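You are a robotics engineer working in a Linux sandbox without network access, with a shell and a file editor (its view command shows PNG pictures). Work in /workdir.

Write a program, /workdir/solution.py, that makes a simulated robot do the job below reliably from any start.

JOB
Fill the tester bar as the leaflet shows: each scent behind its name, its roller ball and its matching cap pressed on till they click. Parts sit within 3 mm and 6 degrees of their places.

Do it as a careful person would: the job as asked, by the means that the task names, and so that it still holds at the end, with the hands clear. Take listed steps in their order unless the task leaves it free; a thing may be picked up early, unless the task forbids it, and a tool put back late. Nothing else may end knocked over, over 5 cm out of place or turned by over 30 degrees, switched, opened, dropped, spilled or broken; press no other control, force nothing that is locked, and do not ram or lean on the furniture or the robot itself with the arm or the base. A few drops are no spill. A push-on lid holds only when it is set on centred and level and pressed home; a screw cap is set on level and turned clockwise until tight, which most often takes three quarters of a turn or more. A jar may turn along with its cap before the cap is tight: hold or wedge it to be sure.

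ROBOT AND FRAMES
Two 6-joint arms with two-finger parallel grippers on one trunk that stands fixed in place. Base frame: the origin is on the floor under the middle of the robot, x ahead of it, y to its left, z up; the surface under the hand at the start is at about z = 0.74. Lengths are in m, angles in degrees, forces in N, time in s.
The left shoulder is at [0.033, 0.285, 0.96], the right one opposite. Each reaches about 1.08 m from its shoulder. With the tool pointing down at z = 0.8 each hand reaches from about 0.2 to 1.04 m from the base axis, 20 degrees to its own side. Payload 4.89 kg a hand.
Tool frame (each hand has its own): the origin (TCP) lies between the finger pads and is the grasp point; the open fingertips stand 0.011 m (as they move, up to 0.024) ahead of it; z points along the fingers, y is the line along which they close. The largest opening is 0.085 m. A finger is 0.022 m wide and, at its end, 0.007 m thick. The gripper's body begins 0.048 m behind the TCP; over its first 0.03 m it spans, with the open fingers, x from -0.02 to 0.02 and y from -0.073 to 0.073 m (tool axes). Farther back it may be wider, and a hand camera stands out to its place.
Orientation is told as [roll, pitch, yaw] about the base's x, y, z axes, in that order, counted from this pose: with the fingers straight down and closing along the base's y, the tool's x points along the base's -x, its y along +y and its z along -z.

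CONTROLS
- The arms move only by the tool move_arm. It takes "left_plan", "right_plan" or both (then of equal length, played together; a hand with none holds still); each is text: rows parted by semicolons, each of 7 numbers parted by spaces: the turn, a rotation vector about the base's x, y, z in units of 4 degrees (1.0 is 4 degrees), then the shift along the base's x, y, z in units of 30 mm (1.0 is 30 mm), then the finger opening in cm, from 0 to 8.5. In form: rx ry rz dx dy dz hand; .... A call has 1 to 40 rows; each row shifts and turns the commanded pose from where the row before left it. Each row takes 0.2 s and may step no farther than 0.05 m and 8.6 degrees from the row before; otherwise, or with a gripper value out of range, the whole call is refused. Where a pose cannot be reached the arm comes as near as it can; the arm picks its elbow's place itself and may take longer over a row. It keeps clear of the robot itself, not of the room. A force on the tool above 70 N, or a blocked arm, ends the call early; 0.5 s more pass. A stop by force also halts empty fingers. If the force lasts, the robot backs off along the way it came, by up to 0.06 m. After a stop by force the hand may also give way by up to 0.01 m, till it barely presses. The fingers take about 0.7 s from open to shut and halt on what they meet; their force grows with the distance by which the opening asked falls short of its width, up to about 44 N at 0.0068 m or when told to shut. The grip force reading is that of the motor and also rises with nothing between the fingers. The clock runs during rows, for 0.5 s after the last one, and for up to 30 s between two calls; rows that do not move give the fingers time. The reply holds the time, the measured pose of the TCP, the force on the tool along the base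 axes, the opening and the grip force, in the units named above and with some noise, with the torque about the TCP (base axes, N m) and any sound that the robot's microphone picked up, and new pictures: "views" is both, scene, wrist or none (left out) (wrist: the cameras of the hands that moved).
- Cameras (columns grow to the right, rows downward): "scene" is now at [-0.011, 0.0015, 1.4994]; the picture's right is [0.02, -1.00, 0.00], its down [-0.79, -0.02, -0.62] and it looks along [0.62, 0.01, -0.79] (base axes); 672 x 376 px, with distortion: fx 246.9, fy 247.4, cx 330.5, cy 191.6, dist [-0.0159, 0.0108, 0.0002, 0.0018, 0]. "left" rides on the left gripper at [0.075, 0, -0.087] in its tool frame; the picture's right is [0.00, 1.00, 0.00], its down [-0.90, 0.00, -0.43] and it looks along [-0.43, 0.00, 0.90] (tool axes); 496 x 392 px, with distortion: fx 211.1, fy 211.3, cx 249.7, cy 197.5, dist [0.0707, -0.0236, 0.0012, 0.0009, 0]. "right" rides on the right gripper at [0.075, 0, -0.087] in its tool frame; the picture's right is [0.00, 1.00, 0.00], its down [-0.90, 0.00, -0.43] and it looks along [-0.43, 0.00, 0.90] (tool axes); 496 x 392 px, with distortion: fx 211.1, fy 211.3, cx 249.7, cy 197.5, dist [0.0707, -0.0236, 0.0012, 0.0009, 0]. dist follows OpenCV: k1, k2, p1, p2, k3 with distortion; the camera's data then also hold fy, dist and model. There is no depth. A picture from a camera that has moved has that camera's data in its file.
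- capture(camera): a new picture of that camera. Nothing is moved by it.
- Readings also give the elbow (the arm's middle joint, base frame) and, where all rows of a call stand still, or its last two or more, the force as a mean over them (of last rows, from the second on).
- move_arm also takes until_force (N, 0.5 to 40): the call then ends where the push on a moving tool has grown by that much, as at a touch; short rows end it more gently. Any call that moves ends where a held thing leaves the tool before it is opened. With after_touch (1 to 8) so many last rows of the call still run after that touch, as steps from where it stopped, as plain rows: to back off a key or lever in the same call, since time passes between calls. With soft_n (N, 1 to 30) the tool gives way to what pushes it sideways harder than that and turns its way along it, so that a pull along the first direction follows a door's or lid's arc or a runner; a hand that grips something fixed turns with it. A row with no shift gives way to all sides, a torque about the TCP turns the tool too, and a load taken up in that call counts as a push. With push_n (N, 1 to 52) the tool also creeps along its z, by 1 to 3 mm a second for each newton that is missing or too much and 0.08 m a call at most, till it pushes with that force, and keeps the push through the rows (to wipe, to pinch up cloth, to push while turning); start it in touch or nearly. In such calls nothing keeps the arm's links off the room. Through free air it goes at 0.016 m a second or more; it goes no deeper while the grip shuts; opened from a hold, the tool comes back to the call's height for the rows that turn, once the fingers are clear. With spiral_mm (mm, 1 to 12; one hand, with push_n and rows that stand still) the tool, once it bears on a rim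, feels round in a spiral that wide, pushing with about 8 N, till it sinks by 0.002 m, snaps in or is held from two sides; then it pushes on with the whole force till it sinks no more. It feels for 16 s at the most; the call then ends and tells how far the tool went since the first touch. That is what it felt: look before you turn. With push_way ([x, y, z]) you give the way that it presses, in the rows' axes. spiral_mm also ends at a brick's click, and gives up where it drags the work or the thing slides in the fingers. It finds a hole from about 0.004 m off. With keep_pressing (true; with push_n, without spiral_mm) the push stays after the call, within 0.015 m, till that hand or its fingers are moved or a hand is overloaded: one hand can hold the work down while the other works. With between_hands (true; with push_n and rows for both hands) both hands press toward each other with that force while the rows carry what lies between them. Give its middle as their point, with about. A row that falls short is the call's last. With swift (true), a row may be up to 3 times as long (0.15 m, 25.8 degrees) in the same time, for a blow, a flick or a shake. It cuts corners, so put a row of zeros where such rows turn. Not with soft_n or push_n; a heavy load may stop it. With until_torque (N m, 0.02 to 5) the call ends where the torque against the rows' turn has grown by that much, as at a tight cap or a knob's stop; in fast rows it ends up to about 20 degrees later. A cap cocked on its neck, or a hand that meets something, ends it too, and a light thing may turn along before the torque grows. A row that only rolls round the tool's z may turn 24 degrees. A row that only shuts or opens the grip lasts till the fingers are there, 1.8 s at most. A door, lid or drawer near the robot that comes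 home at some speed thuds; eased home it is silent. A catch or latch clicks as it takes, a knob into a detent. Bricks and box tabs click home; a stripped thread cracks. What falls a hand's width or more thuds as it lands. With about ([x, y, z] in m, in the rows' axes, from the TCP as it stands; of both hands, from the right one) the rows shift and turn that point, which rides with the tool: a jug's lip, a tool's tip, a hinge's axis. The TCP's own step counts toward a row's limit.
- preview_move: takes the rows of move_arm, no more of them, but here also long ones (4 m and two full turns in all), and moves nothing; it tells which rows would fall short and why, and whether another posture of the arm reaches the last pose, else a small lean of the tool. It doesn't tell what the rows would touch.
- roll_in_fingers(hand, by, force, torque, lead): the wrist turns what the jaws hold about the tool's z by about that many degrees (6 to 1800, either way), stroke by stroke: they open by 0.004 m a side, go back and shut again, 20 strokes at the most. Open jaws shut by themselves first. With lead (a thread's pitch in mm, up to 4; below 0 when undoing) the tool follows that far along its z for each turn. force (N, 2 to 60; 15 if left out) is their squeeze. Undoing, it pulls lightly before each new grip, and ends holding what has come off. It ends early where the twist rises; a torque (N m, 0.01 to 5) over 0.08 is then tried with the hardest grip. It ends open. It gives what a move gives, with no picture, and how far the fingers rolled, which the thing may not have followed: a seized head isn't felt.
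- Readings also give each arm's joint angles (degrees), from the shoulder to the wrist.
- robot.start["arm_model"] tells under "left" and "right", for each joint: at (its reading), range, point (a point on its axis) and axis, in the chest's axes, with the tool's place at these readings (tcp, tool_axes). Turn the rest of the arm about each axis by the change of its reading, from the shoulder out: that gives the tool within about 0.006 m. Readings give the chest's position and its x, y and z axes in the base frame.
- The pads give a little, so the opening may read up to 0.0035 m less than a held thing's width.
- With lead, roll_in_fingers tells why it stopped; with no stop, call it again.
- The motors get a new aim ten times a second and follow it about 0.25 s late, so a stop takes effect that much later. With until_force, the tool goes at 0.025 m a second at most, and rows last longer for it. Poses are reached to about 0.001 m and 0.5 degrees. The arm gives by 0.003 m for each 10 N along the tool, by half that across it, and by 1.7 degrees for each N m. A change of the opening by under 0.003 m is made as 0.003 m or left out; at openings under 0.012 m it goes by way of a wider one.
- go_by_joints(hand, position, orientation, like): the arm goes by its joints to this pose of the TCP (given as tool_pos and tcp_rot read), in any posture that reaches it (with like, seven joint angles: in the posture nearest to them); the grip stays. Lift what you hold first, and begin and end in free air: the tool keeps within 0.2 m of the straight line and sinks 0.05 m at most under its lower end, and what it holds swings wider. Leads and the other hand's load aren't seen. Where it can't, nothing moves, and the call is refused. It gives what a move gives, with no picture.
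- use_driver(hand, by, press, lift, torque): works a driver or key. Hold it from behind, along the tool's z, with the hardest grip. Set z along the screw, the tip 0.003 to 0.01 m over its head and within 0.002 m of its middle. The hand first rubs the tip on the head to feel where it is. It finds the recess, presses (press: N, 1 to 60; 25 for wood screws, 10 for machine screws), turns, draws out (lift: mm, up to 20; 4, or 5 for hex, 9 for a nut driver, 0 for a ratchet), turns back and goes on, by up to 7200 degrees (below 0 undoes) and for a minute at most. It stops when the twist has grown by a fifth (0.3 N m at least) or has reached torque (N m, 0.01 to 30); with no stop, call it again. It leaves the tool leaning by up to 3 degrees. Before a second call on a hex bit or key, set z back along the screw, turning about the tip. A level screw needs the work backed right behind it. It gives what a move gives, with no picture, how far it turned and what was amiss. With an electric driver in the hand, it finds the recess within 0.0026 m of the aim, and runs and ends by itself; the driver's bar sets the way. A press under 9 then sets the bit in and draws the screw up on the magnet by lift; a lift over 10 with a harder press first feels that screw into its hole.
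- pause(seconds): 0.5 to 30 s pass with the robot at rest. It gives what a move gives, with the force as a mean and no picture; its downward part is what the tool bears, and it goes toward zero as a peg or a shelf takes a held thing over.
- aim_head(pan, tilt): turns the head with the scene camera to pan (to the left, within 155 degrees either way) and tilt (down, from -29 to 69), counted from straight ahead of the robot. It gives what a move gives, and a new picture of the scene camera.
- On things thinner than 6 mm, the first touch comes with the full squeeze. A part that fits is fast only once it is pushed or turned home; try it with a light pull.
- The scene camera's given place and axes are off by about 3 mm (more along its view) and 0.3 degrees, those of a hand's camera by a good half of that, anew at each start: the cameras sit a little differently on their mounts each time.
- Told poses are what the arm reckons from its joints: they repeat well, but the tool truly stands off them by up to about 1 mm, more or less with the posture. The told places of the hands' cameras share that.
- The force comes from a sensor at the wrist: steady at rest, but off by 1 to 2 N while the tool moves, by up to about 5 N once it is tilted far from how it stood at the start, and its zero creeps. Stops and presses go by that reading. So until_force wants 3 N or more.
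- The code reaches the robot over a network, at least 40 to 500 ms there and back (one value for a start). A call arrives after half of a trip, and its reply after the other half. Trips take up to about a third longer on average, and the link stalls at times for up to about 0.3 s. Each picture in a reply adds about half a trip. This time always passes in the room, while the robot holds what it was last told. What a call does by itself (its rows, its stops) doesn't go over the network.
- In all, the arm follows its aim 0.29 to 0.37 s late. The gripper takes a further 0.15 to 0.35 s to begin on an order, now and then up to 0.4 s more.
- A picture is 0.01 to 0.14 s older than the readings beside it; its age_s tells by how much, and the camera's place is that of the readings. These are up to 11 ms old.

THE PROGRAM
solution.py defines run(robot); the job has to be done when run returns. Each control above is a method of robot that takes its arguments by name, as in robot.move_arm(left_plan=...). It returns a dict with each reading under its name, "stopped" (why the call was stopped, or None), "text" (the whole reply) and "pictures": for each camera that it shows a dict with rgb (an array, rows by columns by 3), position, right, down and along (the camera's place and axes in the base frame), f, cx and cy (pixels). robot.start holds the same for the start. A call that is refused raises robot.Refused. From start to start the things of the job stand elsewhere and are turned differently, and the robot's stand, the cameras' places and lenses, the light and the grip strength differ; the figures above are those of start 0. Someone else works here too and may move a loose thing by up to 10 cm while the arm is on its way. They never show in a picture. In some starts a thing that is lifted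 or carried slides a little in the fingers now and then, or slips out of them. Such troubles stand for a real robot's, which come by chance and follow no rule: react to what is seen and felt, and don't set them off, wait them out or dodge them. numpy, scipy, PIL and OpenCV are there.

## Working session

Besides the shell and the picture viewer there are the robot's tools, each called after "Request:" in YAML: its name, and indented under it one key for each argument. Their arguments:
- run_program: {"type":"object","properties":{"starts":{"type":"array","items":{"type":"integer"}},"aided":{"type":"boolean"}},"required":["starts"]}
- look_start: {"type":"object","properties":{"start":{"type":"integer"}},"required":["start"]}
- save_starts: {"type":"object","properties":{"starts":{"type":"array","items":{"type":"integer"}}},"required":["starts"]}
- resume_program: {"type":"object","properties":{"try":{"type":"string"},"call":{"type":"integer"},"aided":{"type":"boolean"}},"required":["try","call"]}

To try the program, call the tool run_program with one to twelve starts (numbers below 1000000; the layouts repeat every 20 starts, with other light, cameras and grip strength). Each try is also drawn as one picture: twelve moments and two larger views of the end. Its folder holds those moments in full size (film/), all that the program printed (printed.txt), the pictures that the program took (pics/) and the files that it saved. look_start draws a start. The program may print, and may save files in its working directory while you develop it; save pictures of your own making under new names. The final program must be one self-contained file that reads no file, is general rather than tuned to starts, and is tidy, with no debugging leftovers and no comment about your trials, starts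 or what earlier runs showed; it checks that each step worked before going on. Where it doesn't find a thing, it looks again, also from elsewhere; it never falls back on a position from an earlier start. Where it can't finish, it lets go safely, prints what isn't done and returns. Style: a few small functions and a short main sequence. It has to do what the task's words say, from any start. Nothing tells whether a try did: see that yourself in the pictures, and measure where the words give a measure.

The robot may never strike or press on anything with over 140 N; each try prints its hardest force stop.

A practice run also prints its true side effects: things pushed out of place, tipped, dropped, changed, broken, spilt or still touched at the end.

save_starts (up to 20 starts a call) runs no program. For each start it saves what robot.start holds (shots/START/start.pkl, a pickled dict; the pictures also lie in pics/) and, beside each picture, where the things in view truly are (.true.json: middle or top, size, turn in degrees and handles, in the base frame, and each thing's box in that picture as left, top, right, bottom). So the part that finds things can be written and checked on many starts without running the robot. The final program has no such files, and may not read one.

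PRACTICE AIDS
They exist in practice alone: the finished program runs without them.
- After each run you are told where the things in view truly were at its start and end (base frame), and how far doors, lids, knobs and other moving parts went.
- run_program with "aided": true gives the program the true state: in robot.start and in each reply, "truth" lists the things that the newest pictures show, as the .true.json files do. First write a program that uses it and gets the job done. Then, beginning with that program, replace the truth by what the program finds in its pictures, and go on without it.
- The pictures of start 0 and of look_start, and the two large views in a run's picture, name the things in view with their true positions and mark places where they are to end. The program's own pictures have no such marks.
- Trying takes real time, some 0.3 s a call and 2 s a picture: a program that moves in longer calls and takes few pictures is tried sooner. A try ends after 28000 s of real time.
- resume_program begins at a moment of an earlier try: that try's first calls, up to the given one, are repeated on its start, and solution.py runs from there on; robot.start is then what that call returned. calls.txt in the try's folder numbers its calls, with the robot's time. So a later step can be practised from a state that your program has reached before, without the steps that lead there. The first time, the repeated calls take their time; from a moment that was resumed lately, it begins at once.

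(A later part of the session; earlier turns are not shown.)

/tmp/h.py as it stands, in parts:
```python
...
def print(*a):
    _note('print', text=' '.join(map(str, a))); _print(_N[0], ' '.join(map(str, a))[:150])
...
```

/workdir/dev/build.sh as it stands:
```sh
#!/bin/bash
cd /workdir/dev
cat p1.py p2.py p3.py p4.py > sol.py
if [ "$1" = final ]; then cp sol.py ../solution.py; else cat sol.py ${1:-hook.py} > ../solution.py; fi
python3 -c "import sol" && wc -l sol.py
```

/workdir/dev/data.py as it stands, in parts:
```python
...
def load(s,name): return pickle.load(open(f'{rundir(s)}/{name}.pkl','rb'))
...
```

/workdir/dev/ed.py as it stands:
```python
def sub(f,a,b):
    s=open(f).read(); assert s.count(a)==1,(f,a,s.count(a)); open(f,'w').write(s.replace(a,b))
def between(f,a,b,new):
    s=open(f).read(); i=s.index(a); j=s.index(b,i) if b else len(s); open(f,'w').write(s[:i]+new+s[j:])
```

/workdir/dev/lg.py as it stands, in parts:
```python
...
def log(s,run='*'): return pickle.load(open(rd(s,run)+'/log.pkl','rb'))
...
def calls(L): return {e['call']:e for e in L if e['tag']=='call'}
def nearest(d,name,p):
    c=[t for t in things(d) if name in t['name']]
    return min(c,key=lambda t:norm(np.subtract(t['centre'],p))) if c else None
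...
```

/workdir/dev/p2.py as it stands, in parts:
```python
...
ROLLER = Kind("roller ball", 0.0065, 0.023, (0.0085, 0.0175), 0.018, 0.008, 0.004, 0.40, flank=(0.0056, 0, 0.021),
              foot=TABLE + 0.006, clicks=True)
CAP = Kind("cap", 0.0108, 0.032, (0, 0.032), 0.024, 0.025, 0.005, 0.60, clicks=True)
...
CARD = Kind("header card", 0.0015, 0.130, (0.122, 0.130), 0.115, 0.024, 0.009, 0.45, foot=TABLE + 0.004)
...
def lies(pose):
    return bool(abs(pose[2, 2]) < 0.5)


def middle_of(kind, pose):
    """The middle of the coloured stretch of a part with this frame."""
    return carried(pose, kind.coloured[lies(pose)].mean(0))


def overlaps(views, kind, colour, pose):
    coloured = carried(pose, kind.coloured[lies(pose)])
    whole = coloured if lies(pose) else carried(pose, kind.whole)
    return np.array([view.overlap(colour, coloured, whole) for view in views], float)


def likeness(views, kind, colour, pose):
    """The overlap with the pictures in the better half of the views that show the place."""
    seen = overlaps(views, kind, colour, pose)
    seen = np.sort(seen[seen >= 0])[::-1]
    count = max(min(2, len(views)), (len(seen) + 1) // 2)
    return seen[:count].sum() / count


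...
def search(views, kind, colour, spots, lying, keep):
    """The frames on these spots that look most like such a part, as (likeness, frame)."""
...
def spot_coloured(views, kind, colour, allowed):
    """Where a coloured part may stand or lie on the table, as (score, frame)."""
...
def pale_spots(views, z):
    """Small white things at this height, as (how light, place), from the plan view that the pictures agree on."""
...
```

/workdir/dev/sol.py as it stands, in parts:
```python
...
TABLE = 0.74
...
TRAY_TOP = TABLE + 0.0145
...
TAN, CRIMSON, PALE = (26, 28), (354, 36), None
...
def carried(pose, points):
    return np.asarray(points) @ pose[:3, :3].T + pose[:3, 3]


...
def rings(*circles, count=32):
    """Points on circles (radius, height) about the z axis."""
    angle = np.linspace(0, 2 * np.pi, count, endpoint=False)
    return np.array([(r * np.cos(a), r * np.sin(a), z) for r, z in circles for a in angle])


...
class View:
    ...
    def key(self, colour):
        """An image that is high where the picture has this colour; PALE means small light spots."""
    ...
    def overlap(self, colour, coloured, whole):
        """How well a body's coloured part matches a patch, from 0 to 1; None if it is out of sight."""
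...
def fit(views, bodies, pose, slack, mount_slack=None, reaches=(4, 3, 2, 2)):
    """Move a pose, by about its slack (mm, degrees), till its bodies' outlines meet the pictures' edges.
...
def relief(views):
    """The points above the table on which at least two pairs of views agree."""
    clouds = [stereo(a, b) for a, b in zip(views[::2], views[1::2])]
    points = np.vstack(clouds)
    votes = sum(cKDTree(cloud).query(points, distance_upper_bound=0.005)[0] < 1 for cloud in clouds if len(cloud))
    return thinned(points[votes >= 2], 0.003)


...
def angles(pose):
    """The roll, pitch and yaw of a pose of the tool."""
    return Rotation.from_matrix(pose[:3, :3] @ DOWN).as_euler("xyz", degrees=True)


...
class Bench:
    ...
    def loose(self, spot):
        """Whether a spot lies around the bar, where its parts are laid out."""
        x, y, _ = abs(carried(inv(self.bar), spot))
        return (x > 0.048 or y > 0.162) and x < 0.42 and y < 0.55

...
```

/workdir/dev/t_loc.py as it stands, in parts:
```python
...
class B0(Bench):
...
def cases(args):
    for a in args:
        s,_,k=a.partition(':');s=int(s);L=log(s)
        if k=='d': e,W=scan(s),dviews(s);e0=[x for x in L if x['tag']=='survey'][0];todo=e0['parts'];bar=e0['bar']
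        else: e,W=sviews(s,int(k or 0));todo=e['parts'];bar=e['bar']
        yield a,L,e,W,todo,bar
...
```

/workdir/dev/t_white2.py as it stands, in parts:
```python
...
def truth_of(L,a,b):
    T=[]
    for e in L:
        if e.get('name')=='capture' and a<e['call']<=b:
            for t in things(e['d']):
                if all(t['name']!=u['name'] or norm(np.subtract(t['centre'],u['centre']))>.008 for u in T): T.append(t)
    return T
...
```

View /tmp/a.png

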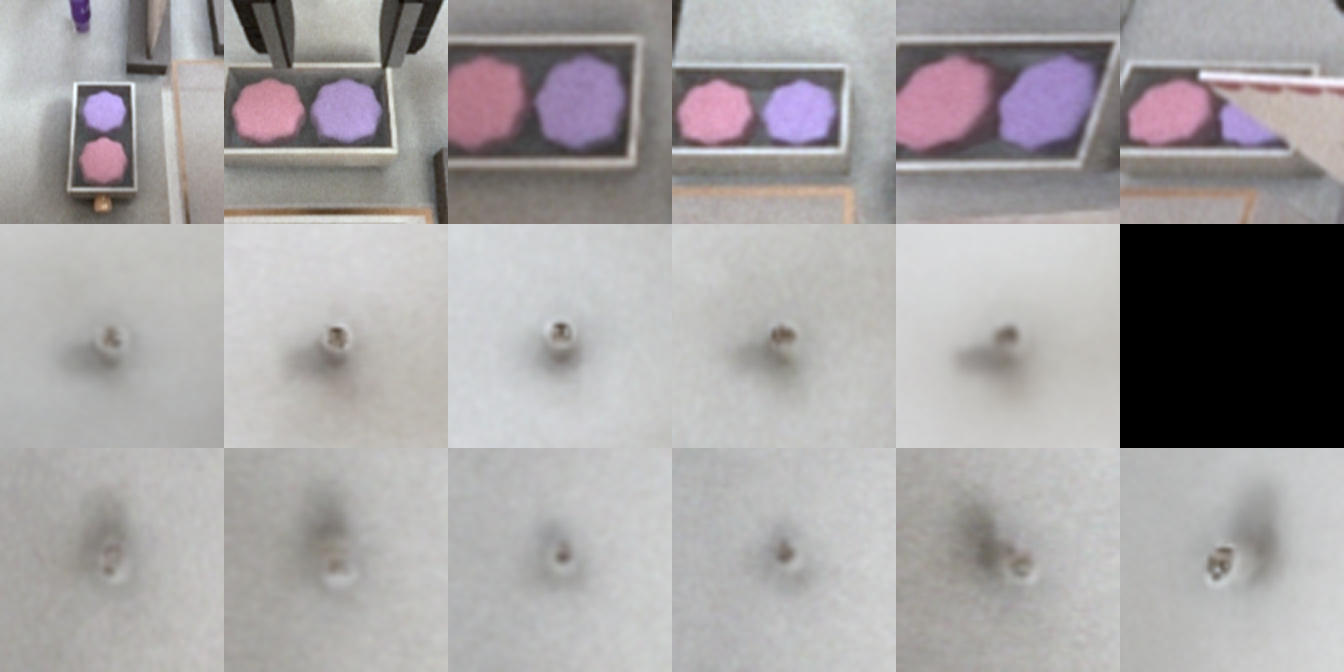

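```bash
cd /workdir/dev; python3 - <<'E'
from ed import *
sub('p2.py','count = max(min(2, len(views)), (len(seen) + 1) // 2)','count = max(1, min(2, len(views)), (len(seen) + 1) // 2)')
E
./build.sh; cat > t_cand.py <<'E'
from t_loc import *
def wide(v,kind,colour,P):
    big=rings(*((kind.radius*1.9,z) for z in (kind.band if not lies(P) else (kind.coloured[True][:,2].min(),kind.coloured[True][:,2].max()))))
    return v.overlap(colour,carried(P,big),carried(P,big))
out=[]
for a,L,e,W,todo,bar in cases(sys.argv[2:]):
    b=B0();b.bar=bar;T=truth_of(L,e['first'],e['call'])
    if ':' not in a:
        T+=truth_of(L,0,e['first']);first={}
        for x in L:
            if x['tag']=='plan': cur=x['part']
            if x['tag']=='refit' and x['n']==2 and x['ok']: rf=x
            if x['tag']=='pick' and x['part'] not in first: first[x['part']]=rf['pose']
    for p in b.parts:
        if p.name not in todo or p.kind in (ROLLER,CARD): continue
        for sc,P in spot_coloured(W,p.kind,p.colour,b.loose):
            m=middle_of(p.kind,P);ov=overlaps(W,p.kind,p.colour,P);body=[(p.colour,p.kind.coloured[lies(P)])]
            good=[W[i] for i in np.argsort(-np.nan_to_num(ov))[:8]]
            sh=fit(good,body,P,(1,1,.1,0,0,1),reaches=(2,))[1]
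            ok=any(key(p.name) in t['name'] and norm((t['centre']-m)[:2])<(.02 if lies(P) and p.kind is not CAP else .006) and (t['tilt']>45)==lies(P) for t in T)
            if ':' not in a and p.name in first: ok=norm(middle_of(p.kind,first[p.name])-m)<.006 and lies(first[p.name])==lies(P) or ok
            out.append(dict(a=a,name=p.name,kind=p.kind.name,lying=lies(P),m=m,sc=sc,top=np.sort(np.nan_to_num(ov))[::-1][:8],n=int((ov>=0).sum()),sh=sh,ok=ok,d=norm(m-bar[:3,3])))
    print(a,end=' ',flush=True)
pickle.dump(out,open(sys.argv[1],'wb'))
E
(timeout 560 python3 t_cand.py /tmp/c1.pkl 40 41 42 43 44 45 48 49 50 52 53 54 76 & timeout 560 python3 t_cand.py /tmp/c2.pkl 55 57 60 61 62 63 66 67 70 71 74 78 76:2; wait)
```

```text
1013 sol.py
40 55 41 57 42 60 43 61 44 62 45 63 48 66 49 67 50 70 52 71 53 74 54 78 76:2 76 
```

```bash
cd /workdir/dev; cat > t_cand2.py <<'E'
import pickle,numpy as np,collections
np.set_printoptions(suppress=True,precision=2,linewidth=200)
R=pickle.load(open('/tmp/c1.pkl','rb'))+pickle.load(open('/tmp/c2.pkl','rb'))
G=collections.defaultdict(list)
for r in R: G[r['a'],r['name']].append(r)
trues=collections.defaultdict(list)
for r in R:
    if r['ok']: trues[r['a']].append(r)
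for r in R: r['own']=not r['ok'] and any(np.linalg.norm((r['m']-t['m'])[:2])<.03 for t in trues[r['a']])
for k in ('bottle','cap','blotter cup'):
    for lab,f in (('true',lambda r:r['ok']),('false on a part',lambda r:r['own']),('false other',lambda r:not r['ok'] and not r['own'])):
        Q=[r for r in R if r['kind']==k and f(r)]
        if Q: print(k,lab,len(Q),'sc',np.percentile([r['sc'] for r in Q],[0,5,50,95,100]),'top8',np.percentile([r['top'].mean() for r in Q],[0,5,50,95,100]),'sh',np.percentile([r['sh'] for r in Q],[0,5,50,95,100]))
for nm,f in (('sc',lambda r:r['sc']),('sc+sh',lambda r:r['sc']+r['sh']),('top+sh',lambda r:r['top'].mean()+r['sh']),('top4+sh',lambda r:r['top'][:4].mean()+r['sh'])):
  for own in (False,True):
    M=[]
    for k,Q in G.items():
        t=[f(r)-.3*r['d'] for r in Q if r['ok']];o=[f(r)-.3*r['d'] for r in Q if not r['ok'] and r['own']==own]
        if t and o: M.append((round(max(t)-max(o),2),k))
    print(nm,own,[(float(m),*k) for m,k in sorted(M)[:5]])
print([k for k,Q in G.items() if not any(r['ok'] for r in Q)])
for r in G['76','lilac bottle']: print(r['m'],r['lying'],round(r['sc'],2),r['top'],r['n'],round(r['sh'],2),r['ok'])
E
python3 t_cand2.py
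```

```text
bottle true 152 sc [0.64 0.8  0.89 0.96 0.97] top8 [0.57 0.77 0.88 0.96 0.97] sh [0.39 0.46 0.67 0.92 0.94]
bottle false on a part 222 sc [0.5  0.53 0.66 0.7  0.73] top8 [0.39 0.56 0.68 0.75 0.77] sh [0.16 0.22 0.44 0.56 0.66]
bottle false other 159 sc [0.51 0.56 0.65 0.7  0.73] top8 [0.23 0.31 0.57 0.73 0.76] sh [0.06 0.09 0.24 0.51 0.67]
cap true 143 sc [0.68 0.8  0.89 0.93 0.94] top8 [0.69 0.82 0.91 0.94 0.95] sh [0.52 0.59 0.77 0.96 1.  ]
cap false on a part 345 sc [0.6  0.61 0.68 0.75 0.83] top8 [0.36 0.56 0.71 0.78 0.81] sh [0.2  0.26 0.43 0.63 0.77]
cap false other 200 sc [0.6  0.61 0.68 0.88 0.93] top8 [0.38 0.48 0.64 0.89 0.94] sh [0.07 0.13 0.26 0.82 0.99]
blotter cup true 30 sc [0.58 0.63 0.8  0.84 0.87] top8 [0.26 0.39 0.78 0.84 0.88] sh [0.34 0.42 0.57 0.71 0.74]
blotter cup false on a part 67 sc [0.36 0.39 0.5  0.72 0.73] top8 [0.32 0.37 0.49 0.74 0.76] sh [0.08 0.1  0.19 0.39 0.4 ]
blotter cup false other 14 sc [0.35 0.35 0.44 0.67 0.68] top8 [0.1  0.11 0.25 0.37 0.43] sh [0.06 0.07 0.15 0.21 0.24]
sc False [(-0.01, '76', 'lilac bottle'), (0.05, '76:2', 'lilac bottle'), (0.14, '66', 'lilac bottle'), (0.14, '67', 'lilac bottle'), (0.15, '53', 'peony cap')]
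sc True [(-0.08, '76', 'lilac bottle'), (-0.02, '76:2', 'lilac bottle'), (0.05, '55', 'blotter cup'), (0.06, '55', 'lagoon bottle'), (0.07, '54', 'peony bottle')]
sc+sh False [(0.24, '76:2', 'lilac bottle'), (0.3, '60', 'lagoon bottle'), (0.3, '76', 'lilac bottle'), (0.37, '78', 'lilac bottle'), (0.39, '43', 'peony bottle')]
sc+sh True [(-0.09, '76:2', 'lilac bottle'), (-0.05, '76', 'lilac bottle'), (0.01, '43', 'peony bottle'), (0.03, '60', 'lilac bottle'), (0.07, '55', 'lagoon bottle')]
top+sh False [(0.25, '76:2', 'lilac bottle'), (0.3, '60', 'lagoon bottle'), (0.31, '60', 'lilac bottle'), (0.37, '76', 'lilac bottle'), (0.37, '78', 'lilac bottle')]
top+sh True [(-0.13, '70', 'blotter cup'), (-0.1, '76:2', 'lilac bottle'), (-0.08, '60', 'lilac bottle'), (-0.06, '50', 'blotter cup'), (-0.04, '43', 'peony bottle')]
top4+sh False [(0.25, '60', 'lagoon bottle'), (0.33, '78', 'lilac bottle'), (0.36, '41', 'lilac bottle'), (0.36, '60', 'lilac bottle'), (0.37, '66', 'lagoon bottle')]
top4+sh True [(-0.09, '43', 'peony bottle'), (-0.03, '66', 'peony bottle'), (0.01, '60', 'lilac bottle'), (0.04, '49', 'peony bottle'), (0.05, '76:2', 'lilac bottle')]
[('41', 'lilac cap'), ('48', 'honey cap'), ('76', 'honey cap'), ('60', 'lagoon cap'), ('61', 'lagoon cap'), ('61', 'honey cap'), ('62', 'lagoon cap'), ('62', 'honey cap'), ('63', 'lagoon cap'), ('63', 'honey cap'), ('66', 'lagoon cap'), ('66', 'honey cap'), ('67', 'honey cap'), ('74', 'honey cap'), ('78', 'lagoon bottle'), ('76:2', 'honey cap')]
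[0.79 0.4  0.78] False 0.67 [0.73 0.71 0.69 0.67 0.62 0.6  0.58 0.56] 12 0.23 False
[0.79 0.54 0.78] False 0.67 [0.71 0.69 0.65 0.62 0.46 0.45 0.42 0.  ] 7 0.21 False
[0.82 0.29 0.78] False 0.64 [0.88 0.85 0.84 0.68 0.67 0.57 0.56 0.38] 17 0.54 True
[ 0.7  -0.09  0.75] True 0.66 [0.76 0.66 0.66 0.66 0.66 0.65 0.65 0.64] 23 0.51 False
```

```bash
cd /workdir/dev; cat >> t_cand2.py <<'E'
print('----')
for r in R: r['same']=not r['ok'] and any(np.linalg.norm((r['m']-t['m'])[:2])<.03 and t['name']==r['name'] for t in trues[r['a']])
for nm,f in (('sc+.5sh',lambda r:r['sc']+.5*r['sh']),('sc+.3sh',lambda r:r['sc']+.3*r['sh']),('sc+.5sh-L',lambda r:r['sc']+.5*r['sh']-.08*(r['lying'] and r['kind']!='cap'))):
  for lab,g in (('other',lambda r:not r['own']),('same',lambda r:r['same']),('diff',lambda r:r['own'] and not r['same'])):
    M=[]
    for k,Q in G.items():
        t=[f(r)-.3*r['d'] for r in Q if r['ok']];o=[(f(r)-.3*r['d'],r['lying']) for r in Q if not r['ok'] and g(r)]
        if t and o: M.append((round(max(t)-max(o)[0],2),k,max(o)[1]))
    print(nm,lab,[(float(m),*k,l) for m,k,l in sorted(M)[:4]])
  M=[]
  for r in R:
    if r['own']:
        t=[t for t in trues[r['a']] if np.linalg.norm((r['m']-t['m'])[:2])<.03];M.append((round(float(max(map(f,t))-f(r)),2),r['a'],r['name'],r['lying'],t[0]['name']))
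  print('  owner lead',sorted(M)[:5])
E
python3 t_cand2.py | sed -n '/----/,$p'; python3 lg.py 70 1745 1763 "blotter" | cut -c1-200
```

```text
----
sc+.5sh other [(0.15, '76', 'lilac bottle', False), (0.15, '76:2', 'lilac bottle', False), (0.23, '60', 'lagoon bottle', False), (0.27, '67', 'lilac bottle', False)]
sc+.5sh same [(0.2, '62', 'blotter cup', True), (0.2, '67', 'blotter cup', True), (0.21, '44', 'blotter cup', True), (0.22, '40', 'blotter cup', True)]
sc+.5sh diff [(-0.06, '76', 'lilac bottle', True), (-0.06, '76:2', 'lilac bottle', True), (0.06, '43', 'peony bottle', False), (0.06, '55', 'lagoon bottle', False)]
  owner lead [(0.08, '49', 'rose bottle', False, 'peony bottle'), (0.12, '40', 'rose bottle', False, 'peony bottle'), (0.16, '60', 'rose bottle', False, 'peony bottle'), (0.16, '66', 'rose bottle', False, 'peony bottle'), (0.19, '62', 'blotter cup', True, 'blotter cup')]
sc+.3sh other [(0.09, '76', 'lilac bottle', False), (0.11, '76:2', 'lilac bottle', False), (0.21, '60', 'lagoon bottle', False), (0.22, '67', 'lilac bottle', False)]
sc+.3sh same [(0.16, '55', 'blotter cup', True), (0.16, '62', 'blotter cup', True), (0.16, '67', 'blotter cup', True), (0.17, '40', 'blotter cup', True)]
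sc+.3sh diff [(-0.07, '76', 'lilac bottle', True), (-0.05, '76:2', 'lilac bottle', True), (0.06, '55', 'lagoon bottle', False), (0.08, '43', 'peony bottle', False)]
  owner lead [(0.12, '49', 'rose bottle', False, 'peony bottle'), (0.13, '40', 'rose bottle', False, 'peony bottle'), (0.16, '44', 'blotter cup', True, 'blotter cup'), (0.16, '55', 'blotter cup', True, 'blotter cup'), (0.16, '60', 'rose bottle', False, 'peony bottle')]
sc+.5sh-L other [(0.15, '76', 'lilac bottle', False), (0.15, '76:2', 'lilac bottle', False), (0.23, '60', 'lagoon bottle', False), (0.27, '67', 'lilac bottle', False)]
sc+.5sh-L same [(0.26, '48', 'peony cap', True), (0.27, '42', 'lilac cap', True), (0.27, '43', 'fern cap', False), (0.27, '50', 'lagoon cap', True)]
sc+.5sh-L diff [(0.02, '76', 'lilac bottle', True), (0.02, '76:2', 'lilac bottle', True), (0.06, '43', 'peony bottle', False), (0.06, '55', 'lagoon bottle', False)]
  owner lead [(0.08, '49', 'rose bottle', False, 'peony bottle'), (0.12, '40', 'rose bottle', False, 'peony bottle'), (0.16, '60', 'rose bottle', False, 'peony bottle'), (0.16, '66', 'rose bottle', False, 'peony bottle'), (0.2, '42', 'peony bottle', False, 'peony cap')]
1745 mov l t2663 [0.6273, 0.0703, 0.9998] [-0.3, -0.1, 0.4] F[0.9, -0.6, -0.5] w0.0851 | [0.35, -0.193, 0.785] y-145 t0
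1746 cap l
1747 mov l t2664 [0.6545, 0.099, 1.0004] [0.1, 0.1, -0.1] F[0.5, -1.5, -0.6] w0.0851 | [0.35, -0.193, 0.785] y-145 t0
1748 cap l
1749 mov l t2666 [0.4862, 0.0714, 0.9999] [0.2, -0.1, -0.1] F[1.2, -0.8, -0.3] w0.0851 | [0.35, -0.193, 0.785] y-145 t0
1750 cap l
1751 mov l t2668 [0.5152, 0.0986, 1.0002] [-0.4, 0.1, -0.1] F[0.6, -1.0, -0.1] w0.0851 | [0.35, -0.193, 0.785] y-145 t0
1752 cap l
1753 mov l t2670 [0.3466, 0.0702, 1.0001] [0.2, -0.1, -0.1] F[1.0, -0.9, -0.2] w0.0851 | [0.35, -0.193, 0.785] y-145 t0
1754 cap l
1755 mov l t2672 [0.375, 0.099, 0.9999] [0.1, 0.1, -0.1] F[0.7, -0.9, -0.3] w0.0851 | [0.35, -0.193, 0.785] y-145 t0
1756 cap l
   * sight_bar {'ok': True, 'bar': [0.6004, -0.0158, 0.774, 0.0, 0.0, 1.0]}
   * survey {'bar': [0.6004, -0.0158, 0.774, 0.0, 0.0, 1.0]}
   * plan {'part': 'blotter cup', 'side': 'right', 'grasp': [0.2416, 0.2572, 0.7975, 0.0, 24.0, 0.0], 'release': [0.6029, -0.1569, 0.8074, 0.0, 24.0, -75.0], 'width': 0.0336, 'gaps': [0.2102, 0.0246]}
1757 mov l t2692 [0.4493, 0.5007, 1.0511] [0.0, 0.0, 0.4] F[1.4, -0.6, -0.2] w0.0851 | [0.35, -0.193, 0.785] y-145 t0
1758 mov l t2693 [0.4506, 0.5, 1.0499] [-0.2, 0.1, -0.2] F[1.1, -0.6, 0.3] w0.0851 | [0.35, -0.193, 0.785] y-145 t0
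1759 mov r t2699 [0.2564, 0.26, 0.9614] [-22.1, 0.0, -83.8] F[-2.2, -0.6, -1.7] w0.0851 | [0.35, -0.193, 0.785] y-145 t0
1760 mov r t2700 [0.2559, 0.2619, 0.9613] [-22.1, 0.0, -84.3] F[-1.9, -1.4, -1.8] w0.0851 | [0.35, -0.193, 0.785] y-145 t0
1761 mov r t2701 [0.256, 0.2618, 0.9615] [-22.1, 0.0, -84.3] F[-1.7, -1.3, -1.6] w0.0851 | [0.35, -0.193, 0.785] y-145 t0
   * print {'text': 'blotter cup: the right arm falls short'}
1762 mov r t2705 [0.4131, -0.1267, 1.001] [0.0, -0.1, 0.2] F[-1.5, -1.1, -1.0] w0.0851 | [0.35, -0.193, 0.785] y-145 t0
1763 mov r t2706 [0.4124, -0.1255, 0.9998] [-0.2, -0.1, 0.1] F[-1.9, -0.7, -1.2] w0.0851 | [0.35, -0.193, 0.785] y-145 t0
```

```bash
cd /workdir/dev; cat > t_ev.py <<'E'
from lg import *
s=int(sys.argv[1]);L=log(s);C=calls(L)
for i,e in enumerate(L):
    if e['tag']=='print' and 'purpose' not in e['text'] and 'Not done' not in e['text']:
        name=e['text'].split(':')[0];P=[x for x in L[:i] if x['tag'] in('plan','survey')][-1];R=[x for x in L[:i] if x['tag']=='refit'][-1];c=C[e['call']];sd=c['side'];d=c['d']
        pos=P['grasp'][:3,3] if P['tag']=='plan' else P['parts'].get(name) if P['parts'].get(name) is None else P['parts'][name][:3,3]
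        t=pos is not None and nearest(d,key(name),pos)
        print(e['call'],e['text'][:50],'|',P['tag'],None if pos is None else pos.round(3),(angles(P['grasp']).round(),np.round(P['gaps'],3),P['width']) if P['tag']=='plan' else '','|',R['pose'][:3,3].round(3),'L' if lies(R['pose']) else 'S',R['n'],'| tcp',d.get(sd+'_tool_pos'),'| true',t and (t['centre'],t['tilt']))
E
for s in 78 70 76 74; do echo == $s; python3 t_ev.py $s | grep -v "not to be seen" | sed 's/array//g' | cut -c1-250 | head -16; done
```

```text
== 78
277 peony bottle: stopped in row 4 (right hand): the f | plan [ 0.928 -0.07   0.768] (([   0.,   30., -102.]), ([-0.036,  0.097]), 0.02) | [ 0.915 -0.083  0.75 ] L 1 | tcp [0.9172, -0.0589, 0.8672] | true ([0.919, -0.051, 0.75], 90)
362 peony bottle: the fingers met something | plan [ 0.916 -0.062  0.767] (([   0.,   30., -104.]), ([-0.028,  0.099]), 0.02) | [ 0.913 -0.082  0.75 ] L 2 | tcp [0.9161, -0.0614, 0.8056] | true ([0.919, -0.051, 0.75], 90)
436 peony bottle: it is not where it was | plan [0.79  0.431 0.805] (([0., 0., 0.]), ([0.044, 0.022]), 0.02) | [0.785 0.44  0.739] S 1 | tcp None | true ([0.919, -0.051, 0.75], 90)
515 peony bottle: it is not where it was | plan [0.791 0.432 0.805] (([0., 0., 0.]), ([0.048, 0.022]), 0.02) | [0.79  0.441 0.738] S 2 | tcp None | true ([0.919, -0.051, 0.75], 90)
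598 peony bottle: it is not where it was | plan [0.792 0.287 0.805] (([0., 0., 0.]), ([0.041, 0.022]), 0.02) | [0.789 0.292 0.739] S 2 | tcp None | true ([0.919, -0.051, 0.75], 90)
877 lagoon roller ball: stopped in row 5 (right hand): | plan [ 0.676 -0.356  0.78 ] (([0., 0., 0.]), ([0.016, 0.048]), 0.013) | [ 0.677 -0.356  0.747] S 2 | tcp [0.6763, -0.3564, 0.9551] | true ([0.674, -0.356, 0.76], 109)
1075 rose roller ball: it is not where it was | plan [0.38  0.    0.773] (([0., 0., 0.]), ([0.127, 0.025]), 0.013) | [ 0.378 -0.004  0.74 ] S 1 | tcp None | true ([0.379, -0.001, 0.752], 0)
1153 rose roller ball: the fingers met something | plan [0.878 0.464 0.78 ] (([  0.,   0., -46.]), ([0.003, 0.072]), 0.023) | [0.869 0.453 0.761] L 2 | tcp [0.8754, 0.4612, 0.8259] | true ([0.587, -0.067, 0.82], 0)
1233 rose roller ball: it is not where it was | plan [0.816 0.376 0.782] (([-0., 15.,  1.]), ([0.009, 0.054]), 0.013) | [0.804 0.38  0.761] L 1 | tcp None | true ([0.587, -0.067, 0.82], 0)
1316 rose roller ball: the fingers met something | plan [0.78  0.376 0.78 ] (([ 0.,  0., 89.]), ([-0.004,  0.076]), 0.023) | [0.769 0.385 0.761] L 2 | tcp [0.78, 0.3851, 0.7917] | true ([0.587, -0.067, 0.82], 0)
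1402 rose roller ball: stopped in row 1 (left hand): th | plan [0.892 0.466 0.779] (([0., 0., 0.]), ([0.009, 0.025]), 0.013) | [0.893 0.459 0.746] S 1 | tcp [0.8897, 0.4594, 0.844] | true ([0.587, -0.067, 0.82], 0)
1615 lilac cap: it is out of reach | plan [ 0.705 -0.277  0.767] (([ 0.,  0., -1.]), ([0.014, 0.072]), 0.032) | [0.418 0.183 0.751] L 2 | tcp None | true ([0.716, -0.188, 0.751], 90)
1716 lilac cap: it is out of reach | plan [0.418 0.199 0.766] (([ 0.,  0., -1.]), ([0.077, 0.076]), 0.032) | [0.421 0.182 0.751] L 2 | tcp None | true ([0.421, 0.199, 0.751], 90)
1798 lilac cap: the fingers met something | plan [0.806 0.256 0.767] (([0., 0., 4.]), ([-0.007,  0.085]), 0.032) | [0.807 0.236 0.752] L 2 | tcp [0.8071, 0.2514, 0.7906] | true ([0.742, -0.106, 0.756], 0)
1883 lilac cap: the fingers met something | plan [0.804 0.414 0.766] (([ 0.,  0., 80.]), ([0.001, 0.085]), 0.032) | [0.791 0.418 0.751] L 2 | tcp [0.805, 0.4097, 0.7905] | true ([0.421, 0.199, 0.751], 90)
1962 lilac cap: it is not where it was | plan [0.79 0.26 0.78] (([  0., -24., -30.]), ([-0.004,  0.017]), 0.0216) | [0.798 0.256 0.739] S 2 | tcp None | true ([0.742, -0.106, 0.756], 0)
== 70
681 peony roller ball: it is not where it was | plan [0.43  0.    0.773] (([0., 0., 0.]), ([0.103, 0.025]), 0.013) | [ 0.429 -0.003  0.74 ] S 1 | tcp None | true ([0.596, -0.059, 0.82], 0)
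756 fern roller ball: it is not where it was | plan [0.776 0.512 0.781] (([  0., -15.,  89.]), ([-0.001,  0.08 ]), 0.013) | [0.777 0.5   0.761] L 1 | tcp None | true ([0.596, 0.073, 0.82], 0)
931 peony roller ball: it is out of reach | plan [ 0.675 -0.326  0.78 ] (([0., 0., 9.]), ([0.033, 0.113]), 0.013) | [0.38  0.192 0.747] L 2 | tcp None | true ([0.596, -0.059, 0.82], 0)
1014 peony roller ball: the fingers met something | plan [0.862 0.473 0.78 ] (([ 0.,  0., 29.]), ([0.013, 0.033]), 0.013) | [0.854 0.469 0.761] L 2 | tcp [0.8638, 0.4698, 0.815] | true ([0.596, 0.073, 0.82], 0)
1092 fern roller ball: it is not where it was | plan [0.869 0.476 0.765] (([  0.,   0., -71.]), ([-0.003,  0.135]), 0.023) | [0.857 0.471 0.746] L 1 | tcp None | true ([0.596, 0.073, 0.82], 0)
1187 peony roller ball: it is out of reach | plan [0.38  0.201 0.765] (([ 0.,  0., -2.]), ([0.13 , 0.131]), 0.023) | [0.381 0.19  0.747] L 2 | tcp None | true ([0.381, 0.201, 0.746], 90)
1267 fern roller ball: it is not where it was | plan [0.817 0.372 0.767] (([  0.,  15., -91.]), ([-0.011,  0.026]), 0.013) | [0.821 0.365 0.746] L 1 | tcp None | true ([0.596, 0.073, 0.82], 0)
1348 peony roller ball: the fingers met something | plan [0.809 0.486 0.767] (([  0., -15.,  -1.]), ([-0.01 ,  0.039]), 0.013) | [0.799 0.479 0.747] L 2 | tcp [0.8061, 0.4794, 0.7949] | true ([0.596, 0.073, 0.82], 0)
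1433 fern roller ball: it is not where it was | plan [0.777 0.329 0.779] (([  0.,   0., -45.]), ([-0.001,  0.025]), 0.013) | [0.781 0.336 0.746] S 2 | tcp None | true ([0.596, 0.073, 0.82], 0)
1761 blotter cup: the right arm falls short | plan [0.242 0.257 0.798] (([ 0., 24.,  0.]), ([0.21 , 0.025]), 0.0336) | [ 0.352 -0.199  0.74 ] S 2 | tcp [0.256, 0.2618, 0.9615] | true ([0.35, -0.193, 0.785], 0)
== 76
158 lilac bottle: the fingers did not get it | plan [0.789 0.4   0.805] (([0., 0., 0.]), ([0.022, 0.022]), 0.02) | [0.792 0.408 0.739] S 2 | tcp [0.7921, 0.4077, 0.8032] | true ([0.823, 0.292, 0.773], 0)
370 lilac bottle: the fingers did not get it | plan [0.793 0.543 0.805] (([0., 0., 0.]), ([0.061, 0.022]), 0.02) | [0.792 0.558 0.739] S 2 | tcp [0.7918, 0.5589, 0.8035] | true ([0.824, 0.291, 0.773], 0)
456 lilac bottle: the fingers did not get it | plan [0.791 0.397 0.805] (([0., 0., 0.]), ([0.021, 0.022]), 0.02) | [0.792 0.408 0.739] S 2 | tcp [0.792, 0.4083, 0.8041] | true ([0.824, 0.291, 0.773], 0)
541 lilac bottle: the fingers did not get it | plan [0.788 0.545 0.805] (([0., 0., 0.]), ([0.04 , 0.022]), 0.02) | [0.792 0.558 0.739] S 2 | tcp [0.7927, 0.5581, 0.8047] | true ([0.824, 0.291, 0.773], 0)
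633 lilac bottle: the fingers did not get it | plan [0.788 0.395 0.805] (([0., 0., 0.]), ([0.018, 0.022]), 0.02) | [0.792 0.406 0.739] S 2 | tcp [0.792, 0.4054, 0.8034] | true ([0.824, 0.291, 0.773], 0)
952 honey roller ball: it is not where it was | plan [0.825 0.522 0.781] (([ -0.,  24., -60.]), ([0.005, 0.025]), 0.013) | [0.822 0.53  0.746] S 2 | tcp None | true ([0.584, 0.065, 0.82], 0)
1108 honey roller ball: the fingers met something | plan [0.82  0.527 0.782] (([-0., 15.,  2.]), ([-0.007,  0.101]), 0.013) | [0.807 0.531 0.761] L 2 | tcp [0.8211, 0.5311, 0.7946] | true ([0.582, 0.153, 0.82], 0)
1188 honey roller ball: it is not where it was | plan [0.824 0.538 0.765] (([  0.,   0., -65.]), ([-0.007,  0.126]), 0.023) | [0.809 0.539 0.746] L 2 | tcp None | true ([0.582, 0.153, 0.82], 0)
1270 honey roller ball: the fingers met something | plan [0.784 0.537 0.765] (([ 0.,  0., -1.]), ([-0.01 ,  0.103]), 0.013) | [0.782 0.53  0.747] L 2 | tcp [0.7921, 0.5293, 0.793] | true ([0.583, 0.109, 0.82], 0)
1361 honey roller ball: the fingers met something | plan [0.803 0.487 0.765] (([  0.,   0., -89.]), ([-0.006,  0.127]), 0.023) | [0.792 0.479 0.746] L 2 | tcp [0.803, 0.4801, 0.7919] | true ([0.582, 0.153, 0.82], 0)
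1437 honey roller ball: it is not where it was | plan [0.823 0.536 0.767] (([-0., 15.,  1.]), ([-0.01 ,  0.102]), 0.013) | [0.809 0.531 0.746] L 1 | tcp None | true ([0.582, 0.153, 0.82], 0)
== 74
695 honey roller ball: it is not where it was | plan [0.38  0.    0.773] (([0., 0., 0.]), ([0.112, 0.025]), 0.013) | [ 0.38  -0.003  0.74 ] S 1 | tcp None | true ([0.38, 0.001, 0.752], 0)
773 honey roller ball: the fingers did not get it | plan [ 0.777 -0.035  0.765] (([ 0.,  0., -7.]), ([-0.012,  0.089]), 0.023) | [ 0.781 -0.043  0.747] L 2 | tcp [0.7805, -0.0324, 0.7646] | true ([0.557, 0.078, 0.82], 0)
850 honey roller ball: it is not where it was | plan [0.751 0.536 0.765] (([ 0.,  0., -2.]), ([-0.01 ,  0.078]), 0.013) | [0.743 0.538 0.746] L 2 | tcp None | true ([0.556, 0.166, 0.82], 0)
929 honey roller ball: it is not where it was | plan [0.776 0.484 0.767] (([ 0., 30.,  1.]), ([-0.007,  0.086]), 0.013) | [0.761 0.475 0.746] L 1 | tcp None | true ([0.556, 0.166, 0.82], 0)
1005 honey roller ball: it is not where it was | plan [0.773 0.527 0.779] (([  0.,   0., -45.]), ([0.005, 0.025]), 0.013) | [0.773 0.534 0.746] S 2 | tcp None | true ([0.556, 0.166, 0.82], 0)
1340 blotter cup: it is not where it was | plan [ 0.604 -0.319  0.774] (([  0.,  30., -51.]), ([-0.001,  0.056]), 0.0336) | [ 0.617 -0.335  0.757] L 1 | tcp None | true ([0.591, -0.304, 0.785], 0)
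```

```bash
cd /workdir/dev; cat > t_rc.py <<'E'
from t_loc import *
out=[]
for a,L,e,W,todo,bar in cases(sys.argv[2:]):
    b=B0();b.bar=bar;T=[t for t in truth_of(L,e['first'],e['call']) if 'roller' in t['name']];cloud=relief(W)
    e0=[x for x in L if x['tag']=='survey'][0];old=[P[:3,3] for n,P in e0['parts'].items() if 'roller' in n]
    seen=[]
    for floor in (TRAY_TOP,TABLE):
        for light,spot in [p for p in pale_spots(W,floor+.008) if b.loose(p[1])][:30]:
            near=[v for v in W if v.near(spot[None])[1].all()]
            F=search(near,ROLLER,PALE,[np.r_[spot[:2],floor]],True,1)
            if floor==TRAY_TOP and not any(s>.66 for s,_ in F): F=search(near,ROLLER,PALE,[np.r_[spot[:2],ROLLER.foot]],False,1)
            for sc,P in F:
                sh=fit(near,[(PALE,ROLLER.coloured[lies(P)])],P,(1,1,.1,0,0,1),reaches=(2,))[1];m=middle_of(ROLLER,P)
                if sh<.35: continue
                d=norm((cloud-m)[:,:2],axis=1);u=min(T,key=lambda t:norm((t['centre']-m)[:2]));du=norm((u['centre']-m)[:2])
                lab='true' if du<.008 and (u['tilt']>45)==lies(P) and abs(u['centre'][2]-m[2])<.004 else 'dup' if du<.025 else 'true' if not lies(P) and min(norm((o-m)[:2]) for o in old)<.004 else 'false'
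                out.append(dict(a=a,m=m,st=('L' if lies(P) else 'S')+('t' if floor==TABLE else ''),sc=sc,sh=sh,li=light,n=len(near),lab=lab,cnt=int(((d>.016)&(d<.036)&(cloud[:,2]>.759)).sum()),d=norm(m-bar[:3,3]),u=(u['centre'],u['tilt'])))
    print(a,end=' ',flush=True)
pickle.dump(out,open(sys.argv[1],'wb'))
E
(timeout 570 python3 t_rc.py /tmp/r1.pkl 48:1 60:d 61:d 62:d 63:d 66:d 67:d 67 40 43 70:2 70:3 70:4 70:5 70:9 71:2 71:3 71:4 & timeout 570 python3 t_rc.py /tmp/r2.pkl 71:5 74:2 74:3 74:4 74:5 76:7 76:8 76:9 78:7 78:8 78:9 78:10 70 71 74 76 78; wait)
cat > t_rc2.py <<'E'
import pickle,numpy as np
np.set_printoptions(suppress=True,precision=2,linewidth=200)
R=pickle.load(open('/tmp/r1.pkl','rb'))+pickle.load(open('/tmp/r2.pkl','rb'))
for r in R: r['s']=r['sc']+r['sh']+2*r['li']
for lab in ('true','false','dup'):
    for st in ('S','L','Lt'):
        Q=[r for r in R if r['lab']==lab and r['st']==st]
        if Q: print(lab,st,len(Q),*[f"{k} {np.percentile([r[k] for r in Q],[0,10,50,90,100])}" for k in ('s','sh','cnt')])
for r in sorted([r for r in R if r['lab']=='false' and r['cnt']<15],key=lambda r:-r['s'])[:10]+[r for r in R if r['lab']=='true' and r['st']=='Lt']: print(r['a'],r['lab'],r['st'],r['m'],'s %.2f sc %.2f sh %.2f li %.2f'%(r['s'],r['sc'],r['sh'],r['li']),r['n'],r['cnt'])
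E
echo; python3 t_rc2.py
```

```text
Traceback (most recent call last):
  File "/workdir/dev/t_rc.py", line 9, in <module>
    near=[v for v in W if v.near(spot[None])[1].all()]
                                 ~~~~^^^^^^
TypeError: tuple indices must be integers or slices, not NoneType
Traceback (most recent call last):
  File "/workdir/dev/t_rc.py", line 9, in <module>
    near=[v for v in W if v.near(spot[None])[1].all()]
                                 ~~~~^^^^^^
TypeError: tuple indices must be integers or slices, not NoneType
Traceback (most recent call last):
  File "/workdir/dev/t_rc2.py", line 3, in <module>
    R=pickle.load(open('/tmp/r1.pkl','rb'))+pickle.load(open('/tmp/r2.pkl','rb'))
                  ~~~~^^^^^^^^^^^^^^^^^^^^
FileNotFoundError: [Errno 2] No such file or directory: '/tmp/r1.pkl'
```

```bash
cd /workdir/dev; sed -i 's/^out=\[\]$/from sol import pale_spots\nout=[]/' t_rc.py
(timeout 570 python3 t_rc.py /tmp/r1.pkl 48:1 60:d 61:d 62:d 63:d 66:d 67:d 67 40 43 70:2 70:3 70:4 70:5 70:9 71:2 71:3 71:4 & timeout 570 python3 t_rc.py /tmp/r2.pkl 71:5 74:2 74:3 74:4 74:5 76:7 76:8 76:9 78:7 78:8 78:9 78:10 70 71 74 76 78; wait); echo; python3 t_rc2.py
```

```text
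71:5 48:1 74:2 60:d 74:3 61:d 74:4 62:d 74:5 63:d 76:7 66:d 76:8 76:9 78:7 78:8 78:9 78:10 70 71 74 76 78 Traceback (most recent call last):
  File "/workdir/dev/t_rc.py", line 6, in <module>
    e0=[x for x in L if x['tag']=='survey'][0];old=[P[:3,3] for n,P in e0['parts'].items() if 'roller' in n]
                                                    ~^^^^^^
TypeError: 'NoneType' object is not subscriptable
Traceback (most recent call last):
  File "/workdir/dev/t_rc2.py", line 3, in <module>
    R=pickle.load(open('/tmp/r1.pkl','rb'))+pickle.load(open('/tmp/r2.pkl','rb'))
                  ~~~~^^^^^^^^^^^^^^^^^^^^
FileNotFoundError: [Errno 2] No such file or directory: '/tmp/r1.pkl'
```

```bash
cd /workdir/dev; sed -i "s/if 'roller' in n\]/if 'roller' in n and P is not None]/" t_rc.py
(timeout 570 python3 t_rc.py /tmp/r1.pkl 48:1 60:d 61:d 62:d 63:d 66:d 67:d 67 40 & timeout 570 python3 t_rc.py /tmp/r3.pkl 43 70:2 70:3 70:4 70:5 70:9 71:2 71:3 71:4; wait); echo; sed -i "s#^R=pickle.*#R=sum((pickle.load(open(f'/tmp/r{i}.pkl','rb')) for i in (1,2,3)),[])#" t_rc2.py; python3 t_rc2.py
```

```text
48:1 43 60:d 70:2 70:3 61:d 70:4 62:d 70:5 63:d 70:9 66:d 71:2 67:d 71:3 67 71:4 40 
true S 134 s [1.11 1.51 1.78 2.07 2.18] sh [0.54 0.6  0.72 0.81 0.85] cnt [  0.    1.   10.5  48.4 244. ]
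true L 21 s [1.47 1.89 2.09 2.35 2.45] sh [0.58 0.6  0.7  0.76 0.82] cnt [  1.   3.  27. 148. 261.]
true Lt 5 s [1.23 1.26 1.4  1.5  1.53] sh [0.53 0.54 0.63 0.68 0.68] cnt [ 0.  0.  0. 24. 40.]
false S 94 s [0.82 0.86 0.94 1.09 1.78] sh [0.35 0.36 0.39 0.46 0.76] cnt [  0.   67.7 206.  469.9 849. ]
false L 17 s [1.12 1.18 1.27 1.7  2.04] sh [0.41 0.43 0.51 0.6  0.67] cnt [ 22.   30.8 150.  223.  296. ]
false Lt 87 s [0.8  0.9  1.03 1.17 1.33] sh [0.35 0.36 0.4  0.48 0.69] cnt [  0.    1.2 204.  552.  900. ]
dup S 3 s [1.04 1.06 1.16 1.69 1.82] sh [0.36 0.38 0.44 0.7  0.76] cnt [  0.    0.    0.  103.2 129. ]
dup Lt 13 s [0.97 1.02 1.25 1.36 1.37] sh [0.35 0.35 0.37 0.43 0.51] cnt [  6.    8.8  35.  132.8 265. ]
67 false S [ 0.61 -0.38  0.76] s 1.32 sc 0.61 sh 0.59 li 0.06 10 3
67:d false S [ 0.61 -0.38  0.76] s 1.24 sc 0.58 sh 0.56 li 0.05 10 4
61:d false S [ 0.95 -0.41  0.76] s 1.22 sc 0.52 sh 0.63 li 0.03 1 0
78:8 false Lt [0.95 0.44 0.75] s 1.18 sc 0.69 sh 0.44 li 0.03 1 0
70:9 false Lt [0.87 0.48 0.75] s 1.17 sc 0.63 sh 0.43 li 0.06 3 2
78:8 false Lt [0.88 0.4  0.75] s 1.17 sc 0.63 sh 0.43 li 0.05 3 0
71:4 false Lt [0.87 0.34 0.75] s 1.17 sc 0.66 sh 0.42 li 0.05 3 0
48:1 false Lt [ 0.44 -0.1   0.75] s 1.12 sc 0.44 sh 0.54 li 0.07 12 0
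40 false Lt [ 0.55 -0.29  0.75] s 1.11 sc 0.55 sh 0.38 li 0.09 10 10
74:2 false S [0.94 0.53 0.76] s 1.08 sc 0.46 sh 0.57 li 0.03 1 0
61:d true Lt [ 0.53 -0.41  0.75] s 1.30 sc 0.58 sh 0.56 li 0.08 8 0
63:d true Lt [ 0.66 -0.36  0.75] s 1.40 sc 0.53 sh 0.68 li 0.10 10 0
67:d true Lt [ 0.73 -0.17  0.75] s 1.46 sc 0.64 sh 0.63 li 0.09 16 40
74:4 true Lt [ 0.73 -0.14  0.75] s 1.53 sc 0.59 sh 0.67 li 0.14 15 0
70:9 true Lt [0.38 0.2  0.75] s 1.23 sc 0.54 sh 0.53 li 0.08 9 0
```

```bash
cd /workdir/dev; cat >> t_rc2.py <<'E'
print('---')
for r in sorted([r for r in R if r['lab']!='true' and r['sh']>.48 and r['n']>=4],key=lambda r:-r['s']): print(r['a'],r['lab'],r['st'],r['m'],'s %.2f sc %.2f sh %.2f li %.2f'%(r['s'],r['sc'],r['sh'],r['li']),r['n'],r['cnt'],'d %.2f'%r['d'],r['u'] if r['lab']=='dup' else '')
print(min(r['n'] for r in R if r['lab']=='true'),np.percentile([r['sc'] for r in R if r['lab']=='true' and r['st']=='L'],[0,10,50]),max(r['d'] for r in R if r['lab']=='true'))
E
python3 t_rc2.py | sed -n '/---/,$p'; cat >> t_cand2.py <<'E'
print('=====')
for k in ('bottle','cap','blotter cup'):
    print(k,'true',np.sort([r['sc']+.5*r['sh'] for r in R if r['kind']==k and r['ok']])[:6],'false',[(r['a'],round(float(r['sc']+.5*r['sh']),2),r['m'][:2].round(2).tolist()) for r in sorted([r for r in R if r['kind']==k and not r['ok'] and not r['own'] and (r['m'][1]>.22 or k!='cap')],key=lambda r:-r['sc']-.5*r['sh'])[:7]])
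E
python3 t_cand2.py | sed -n '/=====/,$p'
```

```text
---
70:4 false L [ 0.63 -0.31  0.76] s 2.04 sc 0.70 sh 0.67 li 0.33 12 23 d 0.30 
70:2 false L [ 0.63 -0.31  0.76] s 2.04 sc 0.78 sh 0.58 li 0.33 13 117 d 0.30 
66:d dup S [ 0.54 -0.33  0.76] s 1.82 sc 0.85 sh 0.76 li 0.11 10 129 d 0.30 ([0.56, -0.331, 0.761], 90)
62:d false S [ 0.53 -0.45  0.76] s 1.78 sc 0.76 sh 0.76 li 0.13 10 99 d 0.29 
71:3 false L [0.86 0.33 0.76] s 1.35 sc 0.70 sh 0.48 li 0.08 4 22 d 0.57 
40 false L [0.77 0.48 0.76] s 1.34 sc 0.70 sh 0.58 li 0.03 4 172 d 0.54 
76 false L [0.82 0.53 0.76] s 1.34 sc 0.70 sh 0.55 li 0.04 4 159 d 0.56 
78:7 false Lt [0.79 0.34 0.75] s 1.33 sc 0.49 sh 0.69 li 0.08 4 143 d 0.49 
76:9 false L [0.82 0.53 0.76] s 1.32 sc 0.69 sh 0.53 li 0.05 5 147 d 0.56 
67 false S [ 0.61 -0.38  0.76] s 1.32 sc 0.61 sh 0.59 li 0.06 10 3 d 0.31 
74:2 false L [0.77 0.53 0.76] s 1.28 sc 0.68 sh 0.54 li 0.03 4 165 d 0.53 
40 false L [0.73 0.48 0.76] s 1.27 sc 0.68 sh 0.51 li 0.03 4 150 d 0.52 
60:d dup Lt [ 0.62 -0.31  0.75] s 1.25 sc 0.64 sh 0.51 li 0.05 10 134 d 0.31 ([0.622, -0.311, 0.761], 90)
67:d false S [ 0.61 -0.38  0.76] s 1.24 sc 0.58 sh 0.56 li 0.05 10 4 d 0.31 
76 false L [0.78 0.53 0.76] s 1.24 sc 0.66 sh 0.53 li 0.02 4 209 d 0.54 
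40 false Lt [0.77 0.49 0.75] s 1.22 sc 0.67 sh 0.49 li 0.03 4 166 d 0.55 
74:3 false S [0.77 0.53 0.76] s 1.22 sc 0.61 sh 0.53 li 0.04 4 150 d 0.54 
63:d false Lt [0.82 0.48 0.75] s 1.19 sc 0.64 sh 0.49 li 0.03 4 199 d 0.56 
78 false L [0.78 0.38 0.76] s 1.18 sc 0.66 sh 0.49 li 0.02 4 162 d 0.52 
70:4 false Lt [0.81 0.49 0.75] s 1.18 sc 0.58 sh 0.54 li 0.03 4 282 d 0.54 
71:2 false Lt [0.79 0.28 0.75] s 1.17 sc 0.52 sh 0.56 li 0.05 5 356 d 0.50 
78:8 false Lt [0.85 0.38 0.75] s 1.14 sc 0.57 sh 0.50 li 0.04 4 35 d 0.55 
48:1 false Lt [ 0.44 -0.1   0.75] s 1.12 sc 0.44 sh 0.54 li 0.07 12 0 d 0.19 
70:5 false Lt [0.78 0.53 0.75] s 1.10 sc 0.54 sh 0.50 li 0.03 4 238 d 0.57 
76:7 false Lt [0.8  0.49 0.75] s 1.09 sc 0.49 sh 0.52 li 0.04 4 126 d 0.51 
71:4 false S [0.83 0.34 0.76] s 1.06 sc 0.44 sh 0.54 li 0.04 4 119 d 0.56 
8 [0.72 0.73 0.79] 0.34436367294539444
=====
bottle true [0.91 0.92 0.98 1.02 1.02 1.02] false [('76', 0.99, [0.71, 0.08]), ('61', 0.99, [0.69, 0.01]), ('62', 0.97, [0.71, -0.19]), ('61', 0.97, [0.7, 0.01]), ('61', 0.97, [0.68, -0.09]), ('63', 0.95, [0.74, -0.04]), ('74', 0.95, [0.66, 0.05])]
cap true [1.05 1.06 1.08 1.09 1.09 1.09] false [('78', 0.96, [0.8, 0.41]), ('55', 0.94, [0.86, 0.35]), ('78', 0.94, [0.8, 0.46]), ('55', 0.93, [0.86, 0.3]), ('55', 0.93, [0.86, 0.47]), ('40', 0.91, [0.76, 0.52]), ('40', 0.91, [0.76, 0.4])]
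blotter cup true [0.75 0.83 0.89 0.91 0.95 0.95] false [('62', 0.8, [0.23, -0.07]), ('42', 0.75, [0.23, -0.06]), ('76:2', 0.74, [0.24, -0.0]), ('42', 0.74, [0.24, -0.21]), ('76', 0.73, [0.24, -0.0]), ('76:2', 0.68, [0.24, 0.1]), ('76:2', 0.51, [0.24, 0.11])]
```

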